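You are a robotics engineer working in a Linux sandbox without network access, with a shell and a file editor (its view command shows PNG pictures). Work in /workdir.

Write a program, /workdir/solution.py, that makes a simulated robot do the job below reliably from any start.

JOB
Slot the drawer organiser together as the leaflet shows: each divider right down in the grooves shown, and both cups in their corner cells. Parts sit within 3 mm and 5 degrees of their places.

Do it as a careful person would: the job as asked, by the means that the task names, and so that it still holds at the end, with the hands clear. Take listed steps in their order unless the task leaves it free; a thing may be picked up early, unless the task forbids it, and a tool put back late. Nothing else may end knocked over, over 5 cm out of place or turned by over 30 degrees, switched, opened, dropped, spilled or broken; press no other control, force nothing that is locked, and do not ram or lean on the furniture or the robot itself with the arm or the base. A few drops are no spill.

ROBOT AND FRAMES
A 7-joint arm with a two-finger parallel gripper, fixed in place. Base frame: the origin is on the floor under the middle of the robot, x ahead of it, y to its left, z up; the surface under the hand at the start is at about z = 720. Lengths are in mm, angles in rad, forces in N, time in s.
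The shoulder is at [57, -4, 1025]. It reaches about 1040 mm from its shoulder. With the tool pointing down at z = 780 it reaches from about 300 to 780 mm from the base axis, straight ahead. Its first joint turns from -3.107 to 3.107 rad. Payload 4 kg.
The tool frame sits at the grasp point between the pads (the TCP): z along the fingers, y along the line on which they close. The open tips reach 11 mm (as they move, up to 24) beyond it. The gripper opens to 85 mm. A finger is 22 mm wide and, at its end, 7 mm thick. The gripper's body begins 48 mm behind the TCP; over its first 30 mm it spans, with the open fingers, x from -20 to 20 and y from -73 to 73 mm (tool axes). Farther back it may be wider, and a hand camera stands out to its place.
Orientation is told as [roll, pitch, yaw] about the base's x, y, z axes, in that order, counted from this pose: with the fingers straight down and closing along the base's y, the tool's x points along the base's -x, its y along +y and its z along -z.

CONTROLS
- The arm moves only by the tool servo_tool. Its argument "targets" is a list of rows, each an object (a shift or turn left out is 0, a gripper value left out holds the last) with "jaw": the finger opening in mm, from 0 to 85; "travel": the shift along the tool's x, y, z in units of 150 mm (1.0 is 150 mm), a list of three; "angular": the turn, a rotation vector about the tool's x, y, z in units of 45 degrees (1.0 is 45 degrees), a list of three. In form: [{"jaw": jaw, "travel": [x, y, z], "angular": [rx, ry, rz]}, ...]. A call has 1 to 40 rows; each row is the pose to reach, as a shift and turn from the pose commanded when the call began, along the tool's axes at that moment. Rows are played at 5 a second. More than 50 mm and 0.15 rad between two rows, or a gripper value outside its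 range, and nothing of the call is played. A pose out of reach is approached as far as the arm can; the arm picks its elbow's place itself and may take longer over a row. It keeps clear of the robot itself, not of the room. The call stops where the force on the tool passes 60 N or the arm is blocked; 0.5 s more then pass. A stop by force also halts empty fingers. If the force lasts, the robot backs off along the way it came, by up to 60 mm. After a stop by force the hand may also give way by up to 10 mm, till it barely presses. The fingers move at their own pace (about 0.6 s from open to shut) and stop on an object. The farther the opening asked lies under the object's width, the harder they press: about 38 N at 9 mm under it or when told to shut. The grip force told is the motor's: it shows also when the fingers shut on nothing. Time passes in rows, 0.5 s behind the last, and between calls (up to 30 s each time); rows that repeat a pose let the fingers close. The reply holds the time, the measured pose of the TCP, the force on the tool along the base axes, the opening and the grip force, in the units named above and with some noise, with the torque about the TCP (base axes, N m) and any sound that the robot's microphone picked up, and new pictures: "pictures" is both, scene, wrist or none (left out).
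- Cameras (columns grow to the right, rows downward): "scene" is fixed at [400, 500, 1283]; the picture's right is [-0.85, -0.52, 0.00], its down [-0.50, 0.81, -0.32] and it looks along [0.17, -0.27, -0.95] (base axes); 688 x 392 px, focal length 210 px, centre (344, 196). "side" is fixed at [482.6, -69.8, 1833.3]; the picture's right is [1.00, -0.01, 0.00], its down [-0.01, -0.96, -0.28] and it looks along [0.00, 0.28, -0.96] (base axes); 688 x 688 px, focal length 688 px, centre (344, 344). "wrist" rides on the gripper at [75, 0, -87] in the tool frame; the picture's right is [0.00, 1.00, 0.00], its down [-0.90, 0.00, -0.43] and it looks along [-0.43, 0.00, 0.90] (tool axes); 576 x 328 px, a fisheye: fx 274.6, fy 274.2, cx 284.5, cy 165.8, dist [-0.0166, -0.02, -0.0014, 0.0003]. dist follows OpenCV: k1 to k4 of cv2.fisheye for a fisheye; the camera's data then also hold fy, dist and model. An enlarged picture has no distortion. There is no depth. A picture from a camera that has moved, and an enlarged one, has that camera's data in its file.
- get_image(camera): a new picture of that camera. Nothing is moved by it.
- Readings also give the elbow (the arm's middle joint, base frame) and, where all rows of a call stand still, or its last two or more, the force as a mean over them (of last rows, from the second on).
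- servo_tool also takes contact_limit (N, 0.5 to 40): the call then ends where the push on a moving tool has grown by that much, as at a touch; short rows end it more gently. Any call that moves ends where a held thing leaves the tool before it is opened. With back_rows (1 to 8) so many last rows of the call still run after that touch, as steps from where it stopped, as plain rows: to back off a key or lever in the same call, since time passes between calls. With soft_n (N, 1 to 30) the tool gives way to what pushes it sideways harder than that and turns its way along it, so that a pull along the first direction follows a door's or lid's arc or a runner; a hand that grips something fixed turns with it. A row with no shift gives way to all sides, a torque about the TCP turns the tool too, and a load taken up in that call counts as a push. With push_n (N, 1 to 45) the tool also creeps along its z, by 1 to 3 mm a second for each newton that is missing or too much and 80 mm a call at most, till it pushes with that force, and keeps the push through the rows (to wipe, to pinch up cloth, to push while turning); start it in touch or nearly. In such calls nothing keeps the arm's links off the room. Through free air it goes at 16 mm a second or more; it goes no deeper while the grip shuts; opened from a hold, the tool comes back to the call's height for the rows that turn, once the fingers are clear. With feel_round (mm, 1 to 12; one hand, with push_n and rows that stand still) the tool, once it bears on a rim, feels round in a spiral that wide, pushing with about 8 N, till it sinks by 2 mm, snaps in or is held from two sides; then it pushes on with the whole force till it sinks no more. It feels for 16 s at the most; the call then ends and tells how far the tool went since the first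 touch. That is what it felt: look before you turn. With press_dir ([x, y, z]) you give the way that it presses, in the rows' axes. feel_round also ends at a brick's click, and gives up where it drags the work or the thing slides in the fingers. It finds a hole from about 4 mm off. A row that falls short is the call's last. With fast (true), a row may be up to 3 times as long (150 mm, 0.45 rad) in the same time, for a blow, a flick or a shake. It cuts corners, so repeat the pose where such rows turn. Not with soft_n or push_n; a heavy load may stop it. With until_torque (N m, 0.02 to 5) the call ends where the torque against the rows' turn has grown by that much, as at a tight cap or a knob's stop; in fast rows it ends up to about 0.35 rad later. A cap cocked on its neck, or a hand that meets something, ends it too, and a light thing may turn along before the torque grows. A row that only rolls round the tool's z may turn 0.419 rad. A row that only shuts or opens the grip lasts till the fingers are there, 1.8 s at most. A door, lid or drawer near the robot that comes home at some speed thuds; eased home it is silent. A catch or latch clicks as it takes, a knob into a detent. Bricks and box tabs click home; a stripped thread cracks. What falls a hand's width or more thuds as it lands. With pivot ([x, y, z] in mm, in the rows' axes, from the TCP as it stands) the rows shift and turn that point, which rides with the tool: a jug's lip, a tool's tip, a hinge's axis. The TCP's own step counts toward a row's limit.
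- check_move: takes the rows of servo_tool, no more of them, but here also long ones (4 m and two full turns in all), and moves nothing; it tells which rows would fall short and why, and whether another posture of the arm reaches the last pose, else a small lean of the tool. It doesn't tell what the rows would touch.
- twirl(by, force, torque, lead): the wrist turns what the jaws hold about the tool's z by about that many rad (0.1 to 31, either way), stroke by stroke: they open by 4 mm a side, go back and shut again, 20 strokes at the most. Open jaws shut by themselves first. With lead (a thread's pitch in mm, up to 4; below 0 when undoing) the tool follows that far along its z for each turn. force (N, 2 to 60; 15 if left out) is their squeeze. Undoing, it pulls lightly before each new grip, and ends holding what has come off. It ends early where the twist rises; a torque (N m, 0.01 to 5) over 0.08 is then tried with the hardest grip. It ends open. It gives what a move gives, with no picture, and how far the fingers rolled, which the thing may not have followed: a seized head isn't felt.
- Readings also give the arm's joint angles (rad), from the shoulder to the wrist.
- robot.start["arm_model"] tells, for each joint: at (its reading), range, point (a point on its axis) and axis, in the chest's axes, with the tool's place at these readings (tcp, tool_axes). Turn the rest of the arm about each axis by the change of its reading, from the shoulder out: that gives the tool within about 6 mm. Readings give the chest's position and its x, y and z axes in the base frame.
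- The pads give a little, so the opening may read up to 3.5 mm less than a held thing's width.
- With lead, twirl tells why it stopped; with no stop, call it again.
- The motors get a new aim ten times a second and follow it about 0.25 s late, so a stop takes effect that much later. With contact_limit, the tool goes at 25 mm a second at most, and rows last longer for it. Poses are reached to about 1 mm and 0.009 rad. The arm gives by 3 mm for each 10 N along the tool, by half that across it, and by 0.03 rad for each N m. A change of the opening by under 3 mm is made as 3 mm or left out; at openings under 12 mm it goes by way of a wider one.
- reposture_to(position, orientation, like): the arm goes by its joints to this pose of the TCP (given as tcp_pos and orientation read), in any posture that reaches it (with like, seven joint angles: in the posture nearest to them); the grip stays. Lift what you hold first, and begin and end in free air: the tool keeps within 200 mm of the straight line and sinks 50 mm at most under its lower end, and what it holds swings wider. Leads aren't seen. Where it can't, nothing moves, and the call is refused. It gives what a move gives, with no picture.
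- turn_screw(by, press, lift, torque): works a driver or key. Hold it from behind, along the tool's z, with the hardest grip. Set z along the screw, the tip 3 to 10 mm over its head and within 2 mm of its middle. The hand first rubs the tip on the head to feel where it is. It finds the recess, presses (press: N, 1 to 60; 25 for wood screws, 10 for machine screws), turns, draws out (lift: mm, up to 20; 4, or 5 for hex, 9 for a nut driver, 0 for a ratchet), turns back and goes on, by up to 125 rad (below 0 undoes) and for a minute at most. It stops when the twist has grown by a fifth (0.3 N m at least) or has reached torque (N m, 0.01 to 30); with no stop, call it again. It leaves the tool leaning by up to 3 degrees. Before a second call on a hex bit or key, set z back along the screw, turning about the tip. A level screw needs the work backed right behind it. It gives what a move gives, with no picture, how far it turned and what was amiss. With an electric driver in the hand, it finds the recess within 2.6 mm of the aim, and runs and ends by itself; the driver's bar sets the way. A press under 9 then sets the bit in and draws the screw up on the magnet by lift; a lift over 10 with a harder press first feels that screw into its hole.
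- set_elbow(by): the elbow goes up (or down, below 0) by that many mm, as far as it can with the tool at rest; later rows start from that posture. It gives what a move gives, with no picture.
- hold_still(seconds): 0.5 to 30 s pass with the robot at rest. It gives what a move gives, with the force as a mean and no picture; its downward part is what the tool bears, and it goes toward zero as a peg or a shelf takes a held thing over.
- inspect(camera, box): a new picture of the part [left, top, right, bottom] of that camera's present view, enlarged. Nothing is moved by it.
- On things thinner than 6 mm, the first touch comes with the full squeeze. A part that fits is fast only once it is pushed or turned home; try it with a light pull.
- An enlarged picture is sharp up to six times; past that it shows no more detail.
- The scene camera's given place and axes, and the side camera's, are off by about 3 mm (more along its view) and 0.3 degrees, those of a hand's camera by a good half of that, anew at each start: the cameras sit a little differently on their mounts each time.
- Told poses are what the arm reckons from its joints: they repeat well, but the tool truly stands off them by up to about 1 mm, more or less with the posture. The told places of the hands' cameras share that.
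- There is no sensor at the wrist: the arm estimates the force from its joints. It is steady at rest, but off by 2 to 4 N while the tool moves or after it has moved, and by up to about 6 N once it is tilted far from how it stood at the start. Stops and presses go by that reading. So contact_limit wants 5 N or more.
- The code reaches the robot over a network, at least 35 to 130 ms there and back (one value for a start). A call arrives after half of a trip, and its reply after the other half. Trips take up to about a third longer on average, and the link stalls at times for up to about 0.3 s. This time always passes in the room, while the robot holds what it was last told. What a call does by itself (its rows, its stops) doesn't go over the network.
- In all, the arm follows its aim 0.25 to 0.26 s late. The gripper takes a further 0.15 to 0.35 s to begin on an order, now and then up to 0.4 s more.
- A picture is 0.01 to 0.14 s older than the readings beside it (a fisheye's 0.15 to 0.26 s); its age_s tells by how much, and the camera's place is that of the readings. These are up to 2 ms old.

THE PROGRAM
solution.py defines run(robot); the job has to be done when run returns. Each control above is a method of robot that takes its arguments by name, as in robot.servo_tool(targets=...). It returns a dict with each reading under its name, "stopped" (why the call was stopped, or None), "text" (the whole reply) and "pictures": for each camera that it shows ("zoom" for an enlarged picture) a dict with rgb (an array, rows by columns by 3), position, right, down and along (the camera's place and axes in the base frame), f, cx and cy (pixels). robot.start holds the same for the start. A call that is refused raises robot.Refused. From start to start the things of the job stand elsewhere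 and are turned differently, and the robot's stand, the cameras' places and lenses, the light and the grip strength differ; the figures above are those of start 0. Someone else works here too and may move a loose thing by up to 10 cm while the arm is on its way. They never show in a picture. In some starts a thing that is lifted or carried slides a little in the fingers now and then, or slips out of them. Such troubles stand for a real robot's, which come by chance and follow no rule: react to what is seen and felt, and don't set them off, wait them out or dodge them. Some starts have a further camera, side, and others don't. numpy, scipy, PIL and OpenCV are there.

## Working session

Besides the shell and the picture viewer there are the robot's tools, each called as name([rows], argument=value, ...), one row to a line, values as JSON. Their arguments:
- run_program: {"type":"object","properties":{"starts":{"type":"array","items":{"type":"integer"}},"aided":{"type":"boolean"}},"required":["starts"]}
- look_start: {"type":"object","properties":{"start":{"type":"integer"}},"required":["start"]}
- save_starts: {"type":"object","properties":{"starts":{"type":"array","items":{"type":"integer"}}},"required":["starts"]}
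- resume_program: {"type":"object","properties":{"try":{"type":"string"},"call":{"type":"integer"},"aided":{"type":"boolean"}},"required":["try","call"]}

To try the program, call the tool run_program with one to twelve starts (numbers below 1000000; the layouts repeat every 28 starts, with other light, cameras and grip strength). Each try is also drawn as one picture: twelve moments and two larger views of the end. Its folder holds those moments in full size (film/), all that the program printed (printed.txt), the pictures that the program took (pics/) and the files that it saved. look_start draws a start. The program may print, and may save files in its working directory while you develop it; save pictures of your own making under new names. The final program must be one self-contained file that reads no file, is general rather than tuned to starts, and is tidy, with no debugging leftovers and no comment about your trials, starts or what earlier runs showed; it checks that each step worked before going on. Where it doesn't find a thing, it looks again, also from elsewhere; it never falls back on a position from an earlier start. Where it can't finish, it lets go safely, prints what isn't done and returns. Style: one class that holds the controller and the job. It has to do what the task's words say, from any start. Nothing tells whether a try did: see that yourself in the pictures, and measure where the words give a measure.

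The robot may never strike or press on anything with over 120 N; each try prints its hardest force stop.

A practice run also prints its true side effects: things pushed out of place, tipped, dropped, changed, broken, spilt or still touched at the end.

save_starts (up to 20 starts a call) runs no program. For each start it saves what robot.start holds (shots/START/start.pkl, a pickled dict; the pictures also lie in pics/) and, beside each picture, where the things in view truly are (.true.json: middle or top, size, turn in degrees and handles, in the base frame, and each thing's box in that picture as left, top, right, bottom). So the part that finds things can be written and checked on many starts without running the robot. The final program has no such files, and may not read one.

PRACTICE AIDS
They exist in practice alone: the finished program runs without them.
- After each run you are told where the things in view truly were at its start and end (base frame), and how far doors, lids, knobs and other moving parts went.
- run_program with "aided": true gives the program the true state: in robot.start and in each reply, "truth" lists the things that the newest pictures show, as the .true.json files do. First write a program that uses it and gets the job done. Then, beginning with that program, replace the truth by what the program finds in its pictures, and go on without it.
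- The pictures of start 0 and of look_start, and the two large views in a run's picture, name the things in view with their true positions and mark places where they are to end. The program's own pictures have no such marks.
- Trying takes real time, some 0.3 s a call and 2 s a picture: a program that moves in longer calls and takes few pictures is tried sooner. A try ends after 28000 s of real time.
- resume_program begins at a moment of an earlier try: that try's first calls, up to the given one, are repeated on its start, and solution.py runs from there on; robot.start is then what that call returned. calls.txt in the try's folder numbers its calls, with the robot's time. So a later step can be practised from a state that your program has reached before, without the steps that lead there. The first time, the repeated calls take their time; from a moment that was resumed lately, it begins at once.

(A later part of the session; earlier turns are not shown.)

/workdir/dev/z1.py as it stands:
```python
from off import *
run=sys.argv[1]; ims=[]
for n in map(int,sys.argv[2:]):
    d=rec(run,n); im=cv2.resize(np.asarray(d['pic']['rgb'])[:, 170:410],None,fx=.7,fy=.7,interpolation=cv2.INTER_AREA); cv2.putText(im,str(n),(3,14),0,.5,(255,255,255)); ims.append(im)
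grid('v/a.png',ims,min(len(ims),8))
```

run_program(starts=[143,146,147,152,154,155,156,157,158,159,160,161], aided=true)

```text
start 143: the program ran to its end; ended at 585 s after 319 calls; force stops 0; side effects: none; picture: runs/017_start143/film.png
truly, at the start (base frame, mm): long divider middle [439.0, 241.0, 752.0], turned -45.0 degrees; cross divider middle [373.0, 497.0, 752.0], turned -45.0 degrees; square cup middle [333.0, 637.0, 759.0], turned -79.0 degrees; long divider middle [629.0, 430.0, 752.0], turned -45.0 degrees; cross divider middle [695.0, 175.0, 752.0], turned -45.0 degrees; square cup middle [830.0, 126.0, 759.0], turned -68.0 degrees; short divider middle [378.0, 576.0, 752.0], turned -45.0 degrees; short divider middle [297.0, 495.0, 752.0], turned -45.0 degrees; short divider middle [774.0, 180.0, 752.0], turned -45.0 degrees; short divider middle [693.0, 99.0, 752.0], turned -45.0 degrees; short divider middle [732.0, 60.0, 752.0], turned -45.0 degrees; bamboo drawer tray middle [534.0, 336.0, 754.0], turned -45.0 degrees; organiser kit board middle [534.0, 336.0, 732.0], turned -45.0 degrees
truly, at the end (base frame, mm): long divider middle [512.0, 313.0, 757.0], turned -45.0 degrees; cross divider middle [615.0, 257.0, 757.0], turned -45.0 degrees; square cup middle [684.0, 282.0, 764.0], turned -45.0 degrees; long divider middle [559.0, 360.0, 757.0], turned -45.0 degrees; cross divider middle [571.0, 301.0, 757.0], turned -45.0 degrees; square cup middle [591.0, 189.0, 764.0], turned -45.0 degrees; short divider middle [501.0, 464.0, 757.0], turned -45.0 degrees; short divider middle [540.0, 425.0, 757.0], turned -45.0 degrees; short divider middle [578.0, 387.0, 757.0], turned -45.0 degrees; short divider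 middle [493.0, 379.0, 757.0], turned -45.0 degrees; short divider middle [407.0, 371.0, 757.0], turned -45.0 degrees; bamboo drawer tray middle [535.0, 336.0, 754.0], turned -45.0 degrees; organiser kit board middle [534.0, 336.0, 732.0], turned -45.0 degrees; organiser leaflet middle [807.0, 488.0, 853.0], turned -42.0 degrees
truly, parts that move: vice handle turns from 0 (shut) to 4900 (open) degrees: 0 at the start, 0 to 0 on the way, 0 at the end; vice jaw slides from -2 (shut) to 55 (open) mm: -2 at the start, -2 to -2 on the way, -2 at the end
NOINSERT ('long', 0, 33) view 18 call 58
NOINSERT ('long', 0, 33) view 25 call 85
setdown 265
placed 11 views 86 real 420

start 146: the program ran to its end; ended at 444 s after 251 calls; force stops 0; side effects: none; picture: runs/017_start146/film.png
truly, at the start (base frame, mm): long divider middle [474.0, 135.0, 752.0], turned -45.0 degrees; cross divider middle [408.0, 391.0, 752.0], turned -45.0 degrees; square cup middle [355.0, 554.0, 759.0], turned 26.0 degrees; long divider middle [664.0, 325.0, 752.0], turned -45.0 degrees; cross divider middle [730.0, 69.0, 752.0], turned -45.0 degrees; square cup middle [933.0, -4.0, 752.0], turned 126.0 degrees; short divider middle [414.0, 470.0, 752.0], turned -45.0 degrees; short divider middle [332.0, 389.0, 752.0], turned -45.0 degrees; short divider middle [810.0, 74.0, 752.0], turned -45.0 degrees; short divider middle [728.0, -7.0, 752.0], turned -45.0 degrees; short divider middle [767.0, -46.0, 752.0], turned -45.0 degrees; bamboo drawer tray middle [569.0, 230.0, 754.0], turned -45.0 degrees; organiser kit board middle [569.0, 230.0, 732.0], turned -45.0 degrees
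truly, at the end (base frame, mm): long divider middle [547.0, 207.0, 757.0], turned -45.0 degrees; cross divider middle [650.0, 152.0, 757.0], turned -45.0 degrees; square cup middle [355.0, 555.0, 759.0], turned 26.0 degrees; long divider middle [594.0, 254.0, 757.0], turned -45.0 degrees; cross divider middle [606.0, 195.0, 757.0], turned -45.0 degrees; square cup middle [934.0, -4.0, 752.0], turned 126.0 degrees; short divider middle [536.0, 359.0, 757.0], turned -45.0 degrees; short divider middle [575.0, 320.0, 757.0], turned -45.0 degrees; short divider middle [613.0, 281.0, 757.0], turned -45.0 degrees; short divider middle [528.0, 273.0, 757.0], turned -45.0 degrees; short divider middle [678.0, 22.0, 752.0], turned -45.0 degrees; bamboo drawer tray middle [570.0, 230.0, 754.0], turned -45.0 degrees; organiser kit board middle [569.0, 230.0, 732.0], turned -45.0 degrees; orange t-shirt middle [936.0, -191.0, 764.0], its own corners (two of the hem, then the upper outer ends) [[876.0, -263.0, 723.0], [931.0, -171.0, 722.0], [970.0, -339.0, 732.0], [846.0, -198.0, 721.0]], the middle of its top edge [1037.0, -136.0, 725.0], 12% lying open
truly, parts that move: vice handle turns from 0 (shut) to 4900 (open) degrees: 0 at the start, 0 to 0 on the way, 0 at the end
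SLID 16 long 0.97 -1.8
NOINSERT ('long', 0, 33) view 16 call 46
NOINSERT ('cross', 112.1, 0) view 35 call 115
STOP 233 stopped in row 10: the held thing left the tool; the commanded pose is now the measured one
NOINSERT ('short', -115, -66.2) view 68 call 233
FORGET short [159.9 -57.2 78.6 | -2.7 2.5 89.92] view 68 call 233
NOPICK ('short', -115, -66.2) 70
FORGET short [146.4 -90.8 -21.0 | -0.0 -0.0 3.61] view 71 call 239
NOPICK ('short', -115, -66.2) 71
NOPICK ('short', -115, -66.2) 73
FORGET short [144.3 -93.3 -23.1 | -0.0 0.0 -177.22] view 74 call 246
NOPICK ('short', -115, -66.2) 74
NOPICK ('short', -115, -66.2) 76
RuntimeError: there is no way to grip a short
placed 8 views 76 real 334

start 147: the program ran to its end; ended at 556 s after 301 calls; force stops 0; side effects: none; picture: runs/017_start147/film.png
truly, at the start (base frame, mm): long divider middle [404.0, 276.0, 752.0], turned -45.0 degrees; cross divider middle [337.0, 532.0, 752.0], turned -45.0 degrees; square cup middle [265.0, 683.0, 759.0], turned 98.0 degrees; long divider middle [593.0, 466.0, 752.0], turned -45.0 degrees; cross divider middle [660.0, 210.0, 752.0], turned -45.0 degrees; square cup middle [879.0, 161.0, 753.0], turned 151.0 degrees; short divider middle [343.0, 612.0, 752.0], turned -45.0 degrees; short divider middle [262.0, 530.0, 752.0], turned -45.0 degrees; short divider middle [739.0, 216.0, 752.0], turned -45.0 degrees; short divider middle [658.0, 134.0, 752.0], turned -45.0 degrees; short divider middle [697.0, 95.0, 752.0], turned -45.0 degrees
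truly, at the end (base frame, mm): long divider middle [476.0, 349.0, 757.0], turned -45.0 degrees; cross divider middle [579.0, 293.0, 757.0], turned -45.0 degrees; square cup middle [647.0, 319.0, 764.0], turned 45.0 degrees; long divider middle [523.0, 396.0, 757.0], turned -45.0 degrees; cross divider middle [535.0, 337.0, 757.0], turned -45.0 degrees; square cup middle [555.0, 226.0, 764.0], turned -135.0 degrees; short divider middle [465.0, 500.0, 757.0], turned -45.0 degrees; short divider middle [372.0, 407.0, 757.0], turned -45.0 degrees; short divider middle [504.0, 461.0, 757.0], turned -45.0 degrees; short divider middle [542.0, 422.0, 757.0], turned -45.0 degrees; short divider middle [457.0, 415.0, 757.0], turned -45.0 degrees; bamboo drawer tray middle [499.0, 372.0, 754.0], turned -45.0 degrees; organiser kit board middle [499.0, 371.0, 732.0], turned -45.0 degrees; organiser leaflet middle [705.0, 574.0, 853.0], turned -36.0 degrees
truly, parts that move: vice handle turns from 0 (shut) to 4900 (open) degrees: 0 at the start, 0 to 0 on the way, 0 at the end; vice jaw slides from -2 (shut) to 55 (open) mm: -2 at the start, -2 to -2 on the way, -2 at the end
STOP 127 stopped in row 5: the held thing left the tool; the commanded pose is now the measured one
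NOINSERT ('short', -60, 66.2) view 38 call 127
FORGET short [-279.0 -55.5 77.4 | 0.0 -0.2 89.86] view 38 call 127
SLID 53 short 0.74 2.3
NOINSERT ('short', -60, 0) view 53 call 179
NOPICK ('short', -115, -66.2) 63
SLID 66 short 0.47 4.9
NOINSERT ('short', -115, -66.2) view 66 call 219
setdown 271
STOP 274 stopped in row 10: the held thing left the tool; the commanded pose is now the measured one
FORGET cup [-300.8 -82.7 89.2 | -1.5 -0.0 155.82] view 79 call 274
UNWIND 274 [ 0.4  0.8 -0.5  2.1  1.4 -0.5 -0.2]
NOPICK ('cup', 143.1, -66) 81
placed 11 views 85 real 388

start 152: the program ran to its end; ended at 548 s after 289 calls; force stops 0; side effects: none; picture: runs/017_start152/film.png
truly, at the start (base frame, mm): long divider middle [439.0, 100.0, 752.0], turned -45.0 degrees; cross divider middle [373.0, 356.0, 752.0], turned -45.0 degrees; square cup middle [300.0, 543.0, 754.0], turned 128.0 degrees; long divider middle [629.0, 289.0, 752.0], turned -45.0 degrees; cross divider middle [695.0, 33.0, 752.0], turned -45.0 degrees; square cup middle [872.0, 23.0, 759.0], turned 20.0 degrees; short divider middle [378.0, 435.0, 752.0], turned -45.0 degrees; short divider middle [297.0, 353.0, 752.0], turned -45.0 degrees; short divider middle [774.0, 39.0, 752.0], turned -45.0 degrees; short divider middle [693.0, -43.0, 752.0], turned -45.0 degrees; short divider middle [732.0, -81.0, 752.0], turned -45.0 degrees; bamboo drawer tray middle [534.0, 194.0, 754.0], turned -45.0 degrees; organiser kit board middle [534.0, 194.0, 732.0], turned -45.0 degrees
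truly, at the end (base frame, mm): long divider middle [512.0, 172.0, 757.0], turned -45.0 degrees; cross divider middle [614.0, 116.0, 757.0], turned -45.0 degrees; square cup middle [589.0, 48.0, 764.0], turned 135.0 degrees; long divider middle [558.0, 218.0, 757.0], turned -45.0 degrees; cross divider middle [571.0, 160.0, 757.0], turned -45.0 degrees; square cup middle [684.0, 140.0, 764.0], turned -135.0 degrees; short divider middle [501.0, 323.0, 757.0], turned -45.0 degrees; short divider middle [539.0, 284.0, 757.0], turned -45.0 degrees; short divider middle [578.0, 245.0, 757.0], turned -45.0 degrees; short divider middle [493.0, 238.0, 757.0], turned -45.0 degrees; short divider middle [407.0, 230.0, 757.0], turned -45.0 degrees; bamboo drawer tray middle [535.0, 194.0, 754.0], turned -45.0 degrees; organiser kit board middle [534.0, 194.0, 732.0], turned -45.0 degrees; organiser leaflet middle [778.0, 384.0, 853.0], turned -44.0 degrees
truly, parts that move: vice handle turns from 0 (shut) to 4900 (open) degrees: 0 at the start, 0 to 0 on the way, 0 at the end; vice jaw slides from -2 (shut) to 55 (open) mm: -2 at the start, -2 to -2 on the way, -2 at the end
NOINSERT ('long', 0, -33) view 12 call 37
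setdown 238
placed 11 views 78 real 381

start 154: the program ran to its end; ended at 627 s after 327 calls; force stops 0; side effects: none; picture: runs/017_start154/film.png
truly, at the start (base frame, mm): long divider middle [439.0, 241.0, 752.0], turned -45.0 degrees; cross divider middle [373.0, 497.0, 752.0], turned -45.0 degrees; square cup middle [289.0, 683.0, 753.0], turned -62.0 degrees; long divider middle [629.0, 431.0, 752.0], turned -45.0 degrees; cross divider middle [695.0, 175.0, 752.0], turned -45.0 degrees; square cup middle [890.0, 146.0, 759.0], turned 25.0 degrees; short divider middle [378.0, 576.0, 752.0], turned -45.0 degrees; short divider middle [297.0, 495.0, 752.0], turned -45.0 degrees; short divider middle [774.0, 180.0, 752.0], turned -45.0 degrees; short divider middle [693.0, 99.0, 752.0], turned -45.0 degrees; short divider middle [732.0, 60.0, 752.0], turned -45.0 degrees; bamboo drawer tray middle [534.0, 336.0, 754.0], turned -45.0 degrees; organiser kit board middle [534.0, 336.0, 732.0], turned -45.0 degrees
truly, at the end (base frame, mm): long divider middle [512.0, 313.0, 757.0], turned -45.0 degrees; cross divider middle [614.0, 257.0, 757.0], turned -45.0 degrees; square cup middle [591.0, 189.0, 764.0], turned -45.0 degrees; long divider middle [558.0, 360.0, 757.0], turned -45.0 degrees; cross divider middle [570.0, 301.0, 757.0], turned -45.0 degrees; square cup middle [685.0, 282.0, 764.0], turned 45.0 degrees; short divider middle [501.0, 464.0, 757.0], turned -45.0 degrees; short divider middle [539.0, 425.0, 757.0], turned -45.0 degrees; short divider middle [578.0, 387.0, 757.0], turned -45.0 degrees; short divider middle [493.0, 379.0, 757.0], turned -45.0 degrees; short divider middle [407.0, 371.0,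 757.0], turned -45.0 degrees; bamboo drawer tray middle [535.0, 336.0, 754.0], turned -45.0 degrees; organiser kit board middle [534.0, 336.0, 732.0], turned -45.0 degrees; organiser leaflet middle [773.0, 520.0, 853.0], turned -49.0 degrees
truly, parts that move: vice handle turns from 0 (shut) to 4900 (open) degrees: 0 at the start, 0 to 0 on the way, 0 at the end; vice jaw slides from -2 (shut) to 55 (open) mm: -2 at the start, -2 to -2 on the way, -2 at the end
NOINSERT ('long', 0, 33) view 18 call 58
NOINSERT ('short', -115, 66.2) view 43 call 142
setdown 259
setdown 298
placed 11 views 88 real 425

start 155: the program ran to its end; ended at 216 s after 105 calls; force stops 0; side effects: none; picture: runs/017_start155/film.png
truly, at the start (base frame, mm): long divider middle [475.0, 206.0, 752.0], turned -45.0 degrees; cross divider middle [408.0, 462.0, 752.0], turned -45.0 degrees; square cup middle [353.0, 607.0, 759.0], turned -132.0 degrees; long divider middle [664.0, 395.0, 752.0], turned -45.0 degrees; cross divider middle [730.0, 139.0, 752.0], turned -45.0 degrees; square cup middle [934.0, 78.0, 754.0], turned 173.0 degrees; short divider middle [414.0, 541.0, 752.0], turned -45.0 degrees; short divider middle [332.0, 460.0, 752.0], turned -45.0 degrees; short divider middle [810.0, 145.0, 752.0], turned -45.0 degrees; short divider middle [728.0, 63.0, 752.0], turned -45.0 degrees; short divider middle [767.0, 25.0, 752.0], turned -45.0 degrees; bamboo drawer tray middle [569.0, 300.0, 754.0], turned -45.0 degrees; organiser kit board middle [569.0, 300.0, 732.0], turned -45.0 degrees
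truly, at the end (base frame, mm): long divider middle [547.0, 277.0, 757.0], turned -45.0 degrees; cross divider middle [408.0, 462.0, 752.0], turned -45.0 degrees; square cup middle [353.0, 607.0, 759.0], turned -132.0 degrees; long divider middle [665.0, 395.0, 749.0], turned -45.0 degrees; cross divider middle [731.0, 139.0, 752.0], turned -45.0 degrees; square cup middle [935.0, 78.0, 754.0], turned 173.0 degrees; short divider middle [414.0, 541.0, 752.0], turned -45.0 degrees; short divider middle [332.0, 460.0, 752.0], turned -45.0 degrees; short divider middle [810.0, 145.0, 752.0], turned -45.0 degrees; short divider middle [728.0, 63.0, 752.0], turned -45.0 degrees; short divider middle [767.0, 25.0, 752.0], turned -45.0 degrees; bamboo drawer tray middle [570.0, 300.0, 754.0], turned -45.0 degrees; organiser kit board middle [569.0, 300.0, 732.0], turned -45.0 degrees; organiser leaflet middle [837.0, 482.0, 853.0], turned -60.0 degrees
SLID 18 long 0.49 -9.3
NOINSERT ('long', 0, 33) view 18 call 49
FORGET long [0.5 100.2 49.5 | -0.2 0.1 -0.08] view 19 call 54
NOPICK ('long', 0, 33) 21
FORGET long [-8.7 109.1 -29.2 | -2.9 0.2 -0.06] view 22 call 60
NOPICK ('long', 0, 33) 22
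NOPICK ('long', 0, 33) 24
FORGET long [3.0 109.3 -23.4 | -0.0 6.2 179.80] view 25 call 67
NOPICK ('long', 0, 33) 25
NOPICK ('long', 0, 33) 27
FORGET long [-1.2 109.6 -19.4 | -2.9 0.0 -0.06] view 28 call 74
NOPICK ('long', 0, 33) 28
NOPICK ('long', 0, 33) 30
FORGET long [-2.5 108.9 -29.8 | -3.9 -0.0 -0.03] view 31 call 81
NOPICK ('long', 0, 33) 31
NOPICK ('long', 0, 33) 33
FORGET long [-8.9 109.5 -21.9 | -3.9 -0.0 -0.10] view 34 call 88
NOPICK ('long', 0, 33) 34
NOPICK ('long', 0, 33) 36
NOPICK ('long', 0, 33) 37
FORGET long [6.6 109.4 -21.5 | -0.0 6.0 179.88] view 38 call 100
NOPICK ('long', 0, 33) 38
NOPICK ('long', 0, 33) 40
RuntimeError: a long would not go into its place
placed 1 views 40 real 194

start 156: the program ran to its end; ended at 500 s after 266 calls; force stops 0; side effects: none; picture: runs/017_start156/film.png
truly, at the start (base frame, mm): long divider middle [368.0, 312.0, 752.0], turned -45.0 degrees; cross divider middle [302.0, 568.0, 752.0], turned -45.0 degrees; square cup middle [246.0, 776.0, 754.0], turned 15.0 degrees; long divider middle [558.0, 501.0, 752.0], turned -45.0 degrees; cross divider middle [624.0, 245.0, 752.0], turned -45.0 degrees; square cup middle [778.0, 177.0, 759.0], turned -97.0 degrees; short divider middle [308.0, 647.0, 752.0], turned -45.0 degrees; short divider middle [226.0, 566.0, 752.0], turned -45.0 degrees; short divider middle [704.0, 251.0, 752.0], turned -45.0 degrees; short divider middle [622.0, 170.0, 752.0], turned -45.0 degrees; short divider middle [661.0, 131.0, 752.0], turned -45.0 degrees; orange t-shirt middle [830.0, -15.0, 764.0], its own corners (two of the hem, then the upper outer ends) [[770.0, -87.0, 723.0], [825.0, 5.0, 722.0], [864.0, -163.0, 732.0], [740.0, -21.0, 721.0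]], the middle of its top edge [931.0, 41.0, 725.0], 12% lying open
truly, at the end (base frame, mm): long divider middle [440.0, 385.0, 757.0], turned -45.0 degrees; cross divider middle [543.0, 329.0, 757.0], turned -45.0 degrees; square cup middle [613.0, 354.0, 764.0], turned -135.0 degrees; long divider middle [487.0, 431.0, 757.0], turned -45.0 degrees; cross divider middle [499.0, 372.0, 757.0], turned -45.0 degrees; square cup middle [519.0, 261.0, 764.0], turned -45.0 degrees; short divider middle [429.0, 536.0, 757.0], turned -45.0 degrees; short divider middle [468.0, 497.0, 757.0], turned -45.0 degrees; short divider middle [507.0, 458.0, 757.0], turned -45.0 degrees; short divider middle [421.0, 451.0, 757.0], turned -44.0 degrees; short divider middle [335.0, 442.0, 757.0], turned -45.0 degrees; bamboo drawer tray middle [463.0, 407.0, 754.0], turned -45.0 degrees; organiser kit board middle [463.0, 407.0, 732.0], turned -45.0 degrees; organiser leaflet middle [643.0, 698.0, 853.0], turned -58.0 degrees
truly, parts that move: vice handle turns from 0 (shut) to 4900 (open) degrees: 0 at the start, 0 to 0 on the way, 0 at the end; vice jaw slides from -2 (shut) to 55 (open) mm: -2 at the start, -2 to -2 on the way, -2 at the end
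FORGET cup [385.4 59.6 8.6 | 0.6 -0.5 127.89] view 62 call 207
NOPICK ('cup', 143.1, 66) 62
setdown 214
NOPICK ('cup', 143.1, -66) 70
placed 11 views 74 real 358

start 157: the program ran to its end; ended at 596 s after 342 calls; force stops 0; side effects: none; picture: runs/017_start157/film.png
truly, at the start (base frame, mm): long divider middle [404.0, 276.0, 752.0], turned -45.0 degrees; cross divider middle [337.0, 532.0, 752.0], turned -45.0 degrees; square cup middle [287.0, 749.0, 753.0], turned -55.0 degrees; long divider middle [593.0, 466.0, 752.0], turned -45.0 degrees; cross divider middle [660.0, 210.0, 752.0], turned -45.0 degrees; square cup middle [803.0, 168.0, 759.0], turned -133.0 degrees; short divider middle [343.0, 612.0, 752.0], turned -45.0 degrees; short divider middle [262.0, 530.0, 752.0], turned -45.0 degrees; short divider middle [739.0, 216.0, 752.0], turned -45.0 degrees; short divider middle [658.0, 134.0, 752.0], turned -45.0 degrees; short divider middle [697.0, 95.0, 752.0], turned -45.0 degrees
truly, at the end (base frame, mm): long divider middle [476.0, 349.0, 757.0], turned -45.0 degrees; cross divider middle [579.0, 293.0, 757.0], turned -45.0 degrees; square cup middle [556.0, 225.0, 764.0], turned -45.0 degrees; long divider middle [523.0, 395.0, 757.0], turned -45.0 degrees; cross divider middle [536.0, 336.0, 757.0], turned -45.0 degrees; square cup middle [649.0, 317.0, 764.0], turned -135.0 degrees; short divider middle [465.0, 500.0, 757.0], turned -45.0 degrees; short divider middle [504.0, 461.0, 757.0], turned -45.0 degrees; short divider middle [543.0, 422.0, 757.0], turned -45.0 degrees; short divider middle [457.0, 415.0, 757.0], turned -45.0 degrees; short divider middle [372.0, 407.0, 757.0], turned -45.0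 degrees; bamboo drawer tray middle [500.0, 372.0, 754.0], turned -45.0 degrees; organiser kit board middle [499.0, 371.0, 732.0], turned -45.0 degrees; organiser leaflet middle [724.0, 537.0, 853.0], turned -48.0 degrees
truly, parts that move: vice handle turns from 0 (shut) to 4900 (open) degrees: 0 at the start, 0 to 0 on the way, 0 at the end; vice jaw slides from -2 (shut) to 55 (open) mm: -2 at the start, -2 to -2 on the way, -2 at the end
NOINSERT ('short', -5, 66.2) view 48 call 157
NOINSERT ('cup', 143.1, 66) view 74 call 247
NOINSERT ('cup', 143.1, 66) view 79 call 262
NOINSERT ('cup', 143.1, 66) view 84 call 276
setdown 301
STOP 317 stopped in row 6: the held thing left the tool; the commanded pose is now the measured one
NOINSERT ('cup', 143.1, -66) view 92 call 317
FORGET cup [-282.3 -94.4 90.2 | -0.4 -0.4 -37.72] view 92 call 317
NOPICK ('cup', 143.1, -66) 94
placed 11 views 98 real 429

start 158: the program ran to its end; ended at 591 s after 342 calls; force stops 0; side effects: none; picture: runs/017_start158/film.png
truly, at the start (base frame, mm): long divider middle [475.0, 206.0, 752.0], turned -45.0 degrees; cross divider middle [408.0, 462.0, 752.0], turned -45.0 degrees; square cup middle [364.0, 604.0, 759.0], turned 80.0 degrees; long divider middle [664.0, 395.0, 752.0], turned -45.0 degrees; cross divider middle [730.0, 139.0, 752.0], turned -45.0 degrees; square cup middle [856.0, 99.0, 759.0], turned -45.0 degrees; short divider middle [414.0, 541.0, 752.0], turned -45.0 degrees; short divider middle [332.0, 460.0, 752.0], turned -45.0 degrees; short divider middle [810.0, 145.0, 752.0], turned -45.0 degrees; short divider middle [728.0, 63.0, 752.0], turned -45.0 degrees; short divider middle [767.0, 25.0, 752.0], turned -45.0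 degrees; bamboo drawer tray middle [569.0, 300.0, 754.0], turned -45.0 degrees; organiser kit board middle [569.0, 300.0, 732.0], turned -45.0 degrees
truly, at the end (base frame, mm): long divider middle [547.0, 278.0, 757.0], turned -45.0 degrees; cross divider middle [649.0, 223.0, 757.0], turned -45.0 degrees; square cup middle [719.0, 246.0, 764.0], turned 45.0 degrees; long divider middle [593.0, 325.0, 757.0], turned -45.0 degrees; cross divider middle [606.0, 266.0, 757.0], turned -45.0 degrees; square cup middle [625.0, 154.0, 764.0], turned -45.0 degrees; short divider middle [536.0, 429.0, 757.0], turned -45.0 degrees; short divider middle [575.0, 390.0, 757.0], turned -45.0 degrees; short divider middle [528.0, 344.0, 757.0], turned -45.0 degrees; short divider middle [613.0, 351.0, 757.0], turned -45.0 degrees; short divider middle [442.0, 336.0, 757.0], turned -45.0 degrees; bamboo drawer tray middle [570.0, 301.0, 754.0], turned -45.0 degrees; organiser kit board middle [569.0, 301.0, 732.0], turned -45.0 degrees; organiser leaflet middle [761.0, 585.0, 853.0], turned -37.0 degrees
truly, parts that move: vice handle turns from 0 (shut) to 4900 (open) degrees: 0 at the start, 0 to 0 on the way, 0 at the end; vice jaw slides from -2 (shut) to 55 (open) mm: -2 at the start, -2 to -2 on the way, -2 at the end
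NOINSERT ('cross', 112.1, 0) view 30 call 100
SLID 59 short 0.92 -5.6
NOINSERT ('short', -60, 0) view 59 call 199
SLID 66 short 0.41 0.5
NOINSERT ('short', -60, 0) view 66 call 219
setdown 273
SLID 82 cup 1.00 -0.0
setdown 277
SLID 83 cup 1.00 -0.0
setdown 279
SLID 84 cup 1.00 -0.0
setdown 281
SLID 85 cup 1.00 -0.0
setdown 283
SLID 86 cup 1.00 -0.0
setdown 285
SLID 87 cup 1.00 -0.0
setdown 287
SLID 88 cup 1.00 -0.0
setdown 289
SLID 89 cup 1.00 -0.0
setdown 291
SLID 90 cup 1.00 -0.0
setdown 293
placed 11 views 99 real 437

start 159: the program ran to its end; ended at 531 s after 288 calls; force stops 0; side effects: none; picture: runs/017_start159/film.png
truly, at the start (base frame, mm): long divider middle [439.0, 170.0, 752.0], turned -45.0 degrees; cross divider middle [373.0, 426.0, 752.0], turned -45.0 degrees; square cup middle [341.0, 604.0, 759.0], turned -140.0 degrees; long divider middle [629.0, 360.0, 752.0], turned -45.0 degrees; cross divider middle [695.0, 104.0, 752.0], turned -45.0 degrees; square cup middle [851.0, 54.0, 759.0], turned -17.0 degrees; short divider middle [378.0, 506.0, 752.0], turned -45.0 degrees; short divider middle [297.0, 424.0, 752.0], turned -45.0 degrees; short divider middle [774.0, 110.0, 752.0], turned -45.0 degrees; short divider middle [693.0, 28.0, 752.0], turned -45.0 degrees; short divider middle [732.0, -11.0, 752.0], turned -45.0 degrees; bamboo drawer tray middle [534.0, 265.0, 754.0], turned -45.0 degrees; organiser kit board middle [534.0, 265.0, 732.0], turned -45.0 degrees; organiser leaflet middle [843.0, 438.0, 853.0], turned -27.0 degrees
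truly, at the end (base frame, mm): long divider middle [512.0, 242.0, 757.0], turned -45.0 degrees; cross divider middle [614.0, 186.0, 757.0], turned -45.0 degrees; square cup middle [590.0, 118.0, 764.0], turned -135.0 degrees; long divider middle [558.0, 289.0, 757.0], turned -45.0 degrees; cross divider middle [570.0, 230.0, 757.0], turned -45.0 degrees; square cup middle [683.0, 211.0, 764.0], turned 45.0 degrees; short divider middle [501.0, 393.0, 757.0], turned -45.0 degrees; short divider middle [539.0, 355.0, 757.0], turned -45.0 degrees; short divider middle [578.0, 315.0, 757.0], turned -45.0 degrees; short divider middle [493.0, 308.0, 757.0], turned -45.0 degrees; short divider middle [407.0, 301.0, 757.0], turned -45.0 degrees; bamboo drawer tray middle [535.0, 265.0, 754.0], turned -45.0 degrees; organiser kit board middle [534.0, 265.0, 732.0], turned -45.0 degrees; organiser leaflet middle [843.0, 438.0, 853.0], turned -27.0 degrees
truly, parts that move: vice handle turns from 0 (shut) to 4900 (open) degrees: 0 at the start, 0 to 0 on the way, 0 at the end; vice jaw slides from -2 (shut) to 55 (open) mm: -2 at the start, -2 to -2 on the way, -2 at the end
NOINSERT ('short', -5, 66.2) view 48 call 163
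setdown 238
placed 11 views 78 real 384

start 160: the program ran to its end; ended at 488 s after 264 calls; force stops 0; side effects: none; picture: runs/017_start160/film.png
truly, at the start (base frame, mm): long divider middle [404.0, 206.0, 752.0], turned -45.0 degrees; cross divider middle [337.0, 462.0, 752.0], turned -45.0 degrees; square cup middle [335.0, 626.0, 759.0], turned -22.0 degrees; long divider middle [593.0, 395.0, 752.0], turned -45.0 degrees; cross divider middle [660.0, 139.0, 752.0], turned -45.0 degrees; square cup middle [796.0, 83.0, 759.0], turned 48.0 degrees; short divider middle [343.0, 541.0, 752.0], turned -45.0 degrees; short divider middle [262.0, 460.0, 752.0], turned -45.0 degrees; short divider middle [739.0, 145.0, 752.0], turned -45.0 degrees; short divider middle [658.0, 63.0, 752.0], turned -45.0 degrees; short divider middle [697.0, 25.0, 752.0], turned -45.0 degrees
truly, at the end (base frame, mm): long divider middle [476.0, 278.0, 757.0], turned -45.0 degrees; cross divider middle [579.0, 222.0, 757.0], turned -45.0 degrees; square cup middle [555.0, 154.0, 764.0], turned -45.0 degrees; long divider middle [523.0, 325.0, 757.0], turned -45.0 degrees; cross divider middle [535.0, 266.0, 757.0], turned -45.0 degrees; square cup middle [648.0, 247.0, 764.0], turned 45.0 degrees; short divider middle [465.0, 429.0, 757.0], turned -45.0 degrees; short divider middle [504.0, 390.0, 757.0], turned -45.0 degrees; short divider middle [543.0, 351.0, 757.0], turned -45.0 degrees; short divider middle [457.0, 344.0, 757.0], turned -45.0 degrees; short divider middle [372.0, 336.0, 757.0], turned -45.0 degrees; bamboo drawer tray middle [500.0, 301.0, 754.0], turned -45.0 degrees; organiser kit board middle [499.0, 301.0, 732.0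], turned -45.0 degrees; organiser leaflet middle [744.0, 504.0, 853.0], turned -40.0 degrees
truly, parts that move: vice handle turns from 0 (shut) to 4900 (open) degrees: 0 at the start, 0 to 0 on the way, 0 at the end; vice jaw slides from -2 (shut) to 55 (open) mm: -2 at the start, -2 to -2 on the way, -2 at the end
SLID 46 short 0.48 4.4
NOINSERT ('short', -5, 66.2) view 46 call 151
placed 11 views 75 real 353

start 161: the program ran to its end; ended at 488 s after 261 calls; force stops 0; side effects: none; picture: runs/017_start161/film.png
truly, at the start (base frame, mm): long divider middle [439.0, 170.0, 752.0], turned -45.0 degrees; cross divider middle [373.0, 426.0, 752.0], turned -45.0 degrees; square cup middle [371.0, 583.0, 759.0], turned 116.0 degrees; long divider middle [629.0, 360.0, 752.0], turned -45.0 degrees; cross divider middle [695.0, 104.0, 752.0], turned -45.0 degrees; square cup middle [839.0, 80.0, 759.0], turned -48.0 degrees; short divider middle [378.0, 506.0, 752.0], turned -45.0 degrees; short divider middle [297.0, 424.0, 752.0], turned -45.0 degrees; short divider middle [774.0, 110.0, 752.0], turned -45.0 degrees; short divider middle [693.0, 28.0, 752.0], turned -45.0 degrees; short divider middle [732.0, -11.0, 752.0], turned -45.0 degrees; bamboo drawer tray middle [534.0, 265.0, 754.0], turned -45.0 degrees; organiser kit board middle [534.0, 265.0, 732.0], turned -45.0 degrees
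truly, at the end (base frame, mm): long divider middle [512.0, 242.0, 757.0], turned -45.0 degrees; cross divider middle [615.0, 186.0, 757.0], turned -45.0 degrees; square cup middle [685.0, 211.0, 764.0], turned 45.0 degrees; long divider middle [558.0, 289.0, 757.0], turned -45.0 degrees; cross divider middle [571.0, 230.0, 757.0], turned -45.0 degrees; square cup middle [590.0, 118.0, 764.0], turned -45.0 degrees; short divider middle [501.0, 393.0, 757.0], turned -45.0 degrees; short divider middle [539.0, 355.0, 757.0], turned -45.0 degrees; short divider middle [578.0, 316.0, 757.0], turned -45.0 degrees; short divider middle [493.0, 308.0, 757.0], turned -45.0 degrees; short divider middle [408.0, 300.0, 757.0], turned -45.0 degrees; bamboo drawer tray middle [535.0, 265.0, 754.0], turned -45.0 degrees; organiser kit board middle [534.0, 265.0, 732.0], turned -45.0 degrees; organiser leaflet middle [740.0, 466.0, 853.0], turned -40.0 degrees
truly, parts that move: vice handle turns from 0 (shut) to 4900 (open) degrees: 0 at the start, 0 to 0 on the way, 0 at the end; vice jaw slides from -2 (shut) to 55 (open) mm: -2 at the start, -2 to -2 on the way, -2 at the end
setdown 211
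placed 11 views 71 real 346
```

```bash
cd /workdir; cp dev/main.py dev/main_v3.py; grep -A22 "SLID 18" runs/017_start155/log.txt | head -12| cut -c1-170; grep -B9 "SLID 18" runs/017_start155/log.txt | cut -c1-170; echo; for s in 143 152 154 157 158 159 146; do echo == $s; grep -B4 NOINSERT runs/017_start$s/log.txt | grep "contact_limit\|home\|NOINS" | cut -c1-150; done
```

```text
SLID 18 long 0.49 -9.3
NOINSERT ('long', 0, 33) view 18 call 49
REGRIP ('long', 0, 33) call 49 [1.8 0.6 10.9 | 0.0 -8.0 -0.06]
  view 19 call 52 tool [-2.5 99.9 95.5 | -12.6 -0.0 179.45] trayq 0.64/392 drift [-0.7 0.1 -0.3 | -0.0 -0.0 0.03]
    play 54 14 {'contact_limit': 8} stop: stopped in row 10: the force on the tool F [-0.6, 0.8, -2.5] gap 0.0 err [2.7 -0.1 -21.5 | -0.2 -0.1 0.08] q 
FORGET long [0.5 100.2 49.5 | -0.2 0.1 -0.08] view 19 call 54
  regripped [1.7 0.0 10.9 | -0.0 -8.0 0.00]
pick ('long', 0, 33, 0) call 54
    play 55 20 {} stop: None F [0.6, 1.3, 0.1] gap 85.1 err [-0.4 -0.7 -2.3 | -0.2 0.2 -0.14] q [ 0.5  0.9 -0.4  0.8  0.3  1.5  0. ]
  view 20 call 56 tool [-50.1 59.5 172.5 | 0.3 -0.1 -89.88] trayq 0.74/1406 drift [0.0 -0.3 -0.1 | 0.0 -0.0 0.04]
  view 21 call 58 tool [48.8 55.0 169.9 | 1.7 0.7 -89.73] trayq 0.76/1403 drift [-0.3 -0.4 -0.3 | -0.0 -0.1 0.12]
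    refine long True q 0.79/979 col 0.94 [-8.7 109.1 -29.2 | -2.9 0.2 -0.06] 
    play 40 11 {'contact_limit': 10} stop: None F [0.8, 0.1, -0.6] gap 22.8 err [0.1 -0.2 -0.1 | -0.2 -0.0 0.14] q 
  picked True 9.7 [1.7 0.0 10.9 | -0.0 -8.0 0.00]
insert ('long', 0, 33, 0) call 42
  view 15 call 45 tool [-2.2 32.6 84.4 | -9.1 -0.6 179.74] trayq 0.71/549 drift [-0.1 0.0 -0.1 | -0.0 -0.0 0.06]
    fit_held 16 q 0.54 shift 0.0
    hold True change [0.0 -0.6 -0.0 | 0.0 0.0 0.06] now [1.8 0.6 10.9 | 0.0 -8.0 -0.06]
  view 17 call 48 tool [-2.3 33.4 63.0 | -9.0 -0.4 179.68] trayq 0.80/503 drift [0.2 0.2 -0.0 | -0.0 -0.0 0.03]
    fit_held 18 q 0.49 shift -9.3
    hold False change [0.0 0.0 0.0 | -0.0 0.0 -0.00] now [1.8 0.6 10.9 | 0.0 -8.0 -0.06]
SLID 18 long 0.49 -9.3

== 143
    play 56 4 {'contact_limit': 12} stop: stopped in row 4: the force on the tool  F [-2.0, 0.9, -5.5] gap 10.1 err [-0.5 -0.4 -13.8 | -0.1 -0.1 -0.09
    play 57 10 {'contact_limit': 25} stop: None F [-4.2, 1.3, -4.2] gap 10.1 err [-0.6 -0.3 -0.9 | 0.1 0.2 -0.04] q 
    home False [ 9.22 10.21  9.24 10.23] seat [-0.0 33.0 0.0 | 0.0 0.0 0.00]
NOINSERT ('long', 0, 33) view 18 call 58
    play 82 10 {'contact_limit': 25} stop: None F [-5.0, 4.1, 0.7] gap 10.1 err [-1.2 0.0 -0.9 | 0.2 0.1 0.01] q 
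    play 83 5 {'contact_limit': 12} stop: stopped in row 4: the force on the tool  F [-1.8, 0.3, -1.0] gap 10.1 err [-1.0 0.2 -18.5 | 0.2 -0.1 -0.10] 
    play 84 10 {'contact_limit': 25} stop: None F [-3.8, 0.0, 0.4] gap 10.1 err [-1.1 0.1 -0.5 | 0.1 0.1 -0.10] q 
    home False [13.6  14.28 13.62 14.3 ] seat [-0.0 33.0 0.0 | 0.0 0.0 0.00]
NOINSERT ('long', 0, 33) view 25 call 85
== 152
    play 34 10 {'contact_limit': 25} stop: None F [0.2, 0.9, 0.4] gap 10.0 err [0.7 -0.3 -0.8 | 0.1 -0.1 0.05] q 
    play 35 6 {'contact_limit': 12} stop: stopped in row 4: the force on the tool  F [-1.2, 0.5, -1.9] gap 10.0 err [0.5 -0.1 -21.9 | 0.2 -0.2 0.05] q
    play 36 10 {'contact_limit': 25} stop: None F [0.1, 0.7, 0.7] gap 10.0 err [0.4 -0.1 -1.0 | -0.1 -0.0 0.05] q 
    home False [18.07 17.79 18.05 17.77] seat [0.0 -33.0 0.0 | -0.0 0.0 0.00]
NOINSERT ('long', 0, -33) view 12 call 37
== 154
    play 56 6 {'contact_limit': 12} stop: stopped in row 4: the force on the tool  F [0.2, -0.8, 0.0] gap 10.0 err [0.3 -0.4 -22.4 | -0.0 0.0 -0.07] q
    play 57 10 {'contact_limit': 25} stop: None F [2.4, -2.1, 1.5] gap 10.0 err [0.5 0.2 -0.8 | 0.1 0.0 0.05] q 
    home False [18.17 18.3  18.18 18.31] seat [0.0 33.0 0.0 | -0.0 0.0 0.00]
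NOINSERT ('long', 0, 33) view 18 call 58
    play 141 45 {'contact_limit': 25} stop: None F [-5.3, -5.1, 7.6] gap 6.0 err [-1.5 -0.1 -5.5 | 0.3 0.1 -0.17] q 
NOINSERT ('short', -115, 66.2) view 43 call 142
== 157
    play 156 45 {'contact_limit': 25} stop: None F [-5.4, -5.6, 12.9] gap 6.1 err [-0.0 0.2 -7.7 | 0.2 0.3 -0.43] q 
NOINSERT ('short', -5, 66.2) view 48 call 157
NOINSERT ('cup', 143.1, 66) view 74 call 247
NOINSERT ('cup', 143.1, 66) view 79 call 262
NOINSERT ('cup', 143.1, 66) view 84 call 276
NOINSERT ('cup', 143.1, -66) view 92 call 317
== 158
    play 97 10 {'contact_limit': 25} stop: None F [-0.4, -0.3, 3.5] gap 8.1 err [0.7 -0.2 -0.6 | -0.0 -0.1 -0.49] q 
    play 98 9 {'contact_limit': 12} stop: stopped in row 4: the force on the tool  F [-0.1, -0.7, 1.0] gap 8.1 err [0.1 -0.1 -33.2 | -0.2 -0.1 -0.49] 
    play 99 10 {'contact_limit': 25} stop: None F [0.6, 0.3, 2.0] gap 8.1 err [-0.3 -0.0 -1.2 | -0.1 -0.1 -0.03] q 
    home False [29.65 29.28 29.64 29.27] seat [112.3 0.3 0.0 | -0.0 -0.0 90.00]
NOINSERT ('cross', 112.1, 0) view 30 call 100
NOINSERT ('short', -60, 0) view 59 call 199
NOINSERT ('short', -60, 0) view 66 call 219
== 159
    play 160 10 {'contact_limit': 25} stop: None F [0.7, -1.6, 4.7] gap 5.9 err [0.3 -0.3 -0.9 | -0.1 -0.1 0.02] q 
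    play 161 3 {'contact_limit': 12} stop: stopped in row 3: the force on the tool  F [0.9, -1.2, 3.0] gap 5.9 err [1.4 -0.5 -12.1 | -0.1 0.1 0.02] q 
    play 162 10 {'contact_limit': 25} stop: None F [-0.8, -0.6, 6.1] gap 5.9 err [0.7 0.0 -0.9 | 0.1 -0.1 -0.15] q 
    home False [8.23 8.13 8.24 8.13] seat [-4.9 66.2 -0.0 | -0.0 -0.0 90.00]
NOINSERT ('short', -5, 66.2) view 48 call 163
== 146
NOINSERT ('long', 0, 33) view 16 call 46
    play 113 9 {'contact_limit': 12} stop: stopped in row 5: the force on the tool  F [0.1, -2.4, -0.2] gap 8.0 err [-1.5 0.3 -33.9 | 0.0 -0.1 -0.25] 
    play 114 10 {'contact_limit': 25} stop: None F [-0.3, -1.9, 1.1] gap 8.0 err [0.9 -0.1 -1.3 | -0.1 -0.1 0.27] q 
    home False [30.36 30.16 30.35 30.15] seat [112.4 0.2 0.0 | -0.0 0.0 90.00]
NOINSERT ('cross', 112.1, 0) view 35 call 115
NOINSERT ('short', -115, -66.2) view 68 call 233
```

```bash
cd /workdir; grep -B14 "NOINSERT ('long', 0, 33) view 18" runs/017_start154/log.txt | cut -c1-190 | sed 's/the force on the tool//; s/.contact_limit./cl/'; echo; grep -B9 "NOINSERT ('cross', 112.1, 0)" runs/017_start158/log.txt | cut -c1-190 | sed 's/the force on the tool//; s/.contact_limit./cl/'; echo; grep -B16 "NOINSERT ('cup', 143.1, 66) view 74" runs/017_start157/log.txt | cut -c1-190; grep -m1 -B3 -A8 "SLID 82" runs/017_start158/log.txt | cut -c1-190; sed -n '50,57p' runs/017_start154/calls.txt | cut -c1-200; python dev/z1.py 017_start155 12 16 18
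```

```text
    fit_held 16 q 0.92 shift -0.8
    hold True change [-0.8 -0.7 0.0 | -0.0 -0.0 -0.03] now [-1.0 0.7 9.0 | 0.0 0.3 0.03]
  view 17 call 48 tool [1.5 34.0 60.8 | -4.0 -0.1 -179.74] trayq 0.55/481 drift [-0.4 0.3 -0.5 | -0.0 -0.0 0.13]
    fit_held 18 q 0.92 shift -0.0
    hold True change [-0.0 0.0 0.0 | -0.0 -0.0 0.00] now [-1.0 0.7 9.0 | 0.0 0.3 0.03]
    play 51 45 {cl: 25} stop: None F [-0.8, 0.0, -0.7] gap 10.0 err [0.9 -0.0 -0.4 | 0.2 0.1 -0.07] q 
    play 52 9 {cl: 12} stop: stopped in row 6:   F [-0.6, 0.0, -0.5] gap 10.0 err [1.3 -0.9 -22.6 | 0.1 -0.2 0.05] q 
    play 53 10 {cl: 25} stop: None F [1.7, -1.5, 1.3] gap 10.0 err [0.3 0.7 -1.0 | 0.1 -0.1 0.22] q 
    play 54 6 {cl: 12} stop: stopped in row 4:   F [0.3, -1.0, -0.5] gap 10.0 err [0.2 0.8 -22.6 | 0.1 -0.1 0.16] q 
    play 55 10 {cl: 25} stop: None F [1.0, -2.1, 1.4] gap 10.0 err [0.4 -0.5 -0.9 | 0.1 -0.1 -0.07] q 
    play 56 6 {cl: 12} stop: stopped in row 4:   F [0.2, -0.8, 0.0] gap 10.0 err [0.3 -0.4 -22.4 | -0.0 0.0 -0.07] q 
    play 57 10 {cl: 25} stop: None F [2.4, -2.1, 1.5] gap 10.0 err [0.5 0.2 -0.8 | 0.1 0.0 0.05] q 
    home False [18.17 18.3  18.18 18.31] seat [0.0 33.0 0.0 | -0.0 0.0 0.00]
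    play 58 10 {} stop: None F [-0.6, 0.6, -4.6] gap 10.0 err [-1.4 -0.4 0.8 | -0.1 -0.1 -0.06] q [ 0.8  0.9  0.4  1.1 -0.4  1.2 -1.2]
NOINSERT ('long', 0, 33) view 18 call 58

    hold True change [-0.0 -0.0 -0.0 | -0.0 0.0 0.02] now [-12.4 0.4 2.9 | 0.0 -0.0 -0.04]
    play 93 45 {cl: 25} stop: None F [0.7, 1.8, 3.9] gap 8.1 err [0.0 1.0 -2.4 | -0.0 0.6 0.20] q 
    play 94 9 {cl: 12} stop: stopped in row 5:   F [-0.4, -0.1, 1.0] gap 8.1 err [0.1 1.3 -33.7 | 0.1 0.2 0.19] q 
    play 95 10 {cl: 25} stop: None F [0.6, -0.1, 2.2] gap 8.1 err [0.1 -0.6 -0.9 | -0.0 0.2 0.08] q 
    play 96 9 {cl: 12} stop: stopped in row 5:   F [0.9, -0.2, 1.2] gap 8.1 err [0.1 -0.6 -33.7 | -0.0 0.2 0.08] q 
    play 97 10 {cl: 25} stop: None F [-0.4, -0.3, 3.5] gap 8.1 err [0.7 -0.2 -0.6 | -0.0 -0.1 -0.49] q 
    play 98 9 {cl: 12} stop: stopped in row 4:   F [-0.1, -0.7, 1.0] gap 8.1 err [0.1 -0.1 -33.2 | -0.2 -0.1 -0.49] q 
    play 99 10 {cl: 25} stop: None F [0.6, 0.3, 2.0] gap 8.1 err [-0.3 -0.0 -1.2 | -0.1 -0.1 -0.03] q 
    home False [29.65 29.28 29.64 29.27] seat [112.3 0.3 0.0 | -0.0 -0.0 90.00]
NOINSERT ('cross', 112.1, 0) view 30 call 100

insert ('cup', 143.1, 66, 0) call 232
  view 70 call 235 tool [134.8 62.2 96.5 | 15.2 3.6 -88.39] trayq 0.77/700 drift [-0.6 -0.8 -0.1 | 0.0 -0.0 0.03]
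    refine cup True q 0.91/267 col 0.93 [136.2 65.5 85.5 | -0.3 -7.3 0.41] [1.6 0.9 11.5 | -9.5 -9.8 89.53]
    hold True change [0.9 -0.1 -0.1 | -0.2 0.2 0.11] now [1.6 0.9 11.5 | -9.5 -9.8 89.53]
  view 71 call 238 tool [151.3 63.6 73.9 | 4.2 15.2 -90.48] trayq 0.82/912 drift [-0.5 -0.6 -0.2 | 0.0 -0.0 0.04]
    refine cup True q 0.91/267 col 0.93 [149.7 67.2 59.1 | -0.1 7.5 -0.31] [0.8 0.9 15.6 | 10.1 -9.4 -89.51]
    hold True change [0.0 0.1 -4.1 | -0.2 0.3 -0.17] now [0.8 0.9 15.6 | 10.1 -9.4 -89.51]
  view 72 call 241 tool [134.4 63.2 76.6 | 16.3 3.2 -88.40] trayq 0.74/635 drift [-0.6 -0.6 0.0 | 0.0 -0.0 0.04]
    refine cup True q 0.86/275 col 0.93 [136.9 66.7 61.7 | 0.1 -8.1 0.19] [0.8 0.9 15.5 | -9.5 -9.9 89.56]
    hold True change [0.0 -0.0 0.0 | 0.1 -0.2 0.14] now [0.8 0.9 15.5 | -9.5 -9.9 89.56]
  view 73 call 244 tool [151.7 62.7 77.4 | 3.9 15.5 -90.39] trayq 0.73/911 drift [-0.4 -0.7 -0.1 | 0.0 0.0 0.02]
    refine cup True q 0.89/277 col 0.93 [150.0 66.4 62.6 | -0.0 7.9 -0.07] [0.8 0.9 15.6 | 10.1 -9.3 -89.61]
    hold True change [-0.0 -0.0 -0.0 | -0.0 0.2 -0.04] now [0.8 0.9 15.6 | 10.1 -9.3 -89.61]
  view 74 call 247 tool [134.0 63.1 77.0 | 15.9 3.2 -88.70] trayq 0.83/640 drift [-0.7 -0.7 0.0 | 0.0 -0.0 0.03]
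    refine cup True q 0.87/276 col 0.93 [136.4 66.5 62.0 | -0.2 -7.9 -0.06] [0.8 0.9 15.5 | -9.5 -9.8 89.56]
    hold True change [0.0 0.0 0.1 | -0.0 -0.3 0.04] now [0.8 0.9 15.5 | -9.5 -9.8 89.56]
NOINSERT ('cup', 143.1, 66) view 74 call 247
  view 82 call 277 tool [-338.1 -109.8 25.1 | 9.4 22.8 -44.14] trayq 0.70/214 drift [-0.4 -0.1 -0.0 | -0.0 -0.0 0.02]
    refine cup False q 0.58/250 col 0.92 [-344.2 -103.9 32.0 | -0.2 -0.3 -44.83] [10.9 0.0 -2.9 | -0.0 -24.4 0.00]
    hold False change [-0.0 0.0 0.0 | -0.0 0.0 -0.00] now [10.9 0.0 -2.9 | -0.0 -24.4 0.00]
SLID 82 cup 1.00 -0.0
setdown 277
  view 83 call 279 tool [-338.3 -106.1 27.6 | 9.6 23.3 -44.15] trayq 0.77/218 drift [-0.6 -0.0 -0.3 | -0.0 -0.0 0.04]
    refine cup False q 0.57/250 col 0.92 [-344.0 -100.4 34.7 | 0.0 0.2 -44.88] [10.9 0.0 -2.9 | -0.0 -24.4 0.00]
    hold False change [-0.0 0.0 0.0 | -0.0 0.0 -0.00] now [10.9 0.0 -2.9 | -0.0 -24.4 0.00]
SLID 83 cup 1.00 -0.0
setdown 279
  view 84 call 281 tool [-339.3 -105.3 26.6 | 9.5 23.3 -44.15] trayq 0.71/211 drift [-0.4 -0.0 0.0 | -0.0 -0.0 0.02]
    refine cup False q 0.55/250 col 0.92 [-345.3 -99.3 33.6 | 0.0 0.2 -44.86] [10.9 0.0 -2.9 | -0.0 -24.4 0.00]
50 105.7 s servo_tool
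51 110.6 s servo_tool
52 112.5 s servo_tool
53 115.1 s servo_tool
54 116.6 s servo_tool
55 119.2 s servo_tool
56 120.6 s servo_tool
57 123.3 s servo_tool
```

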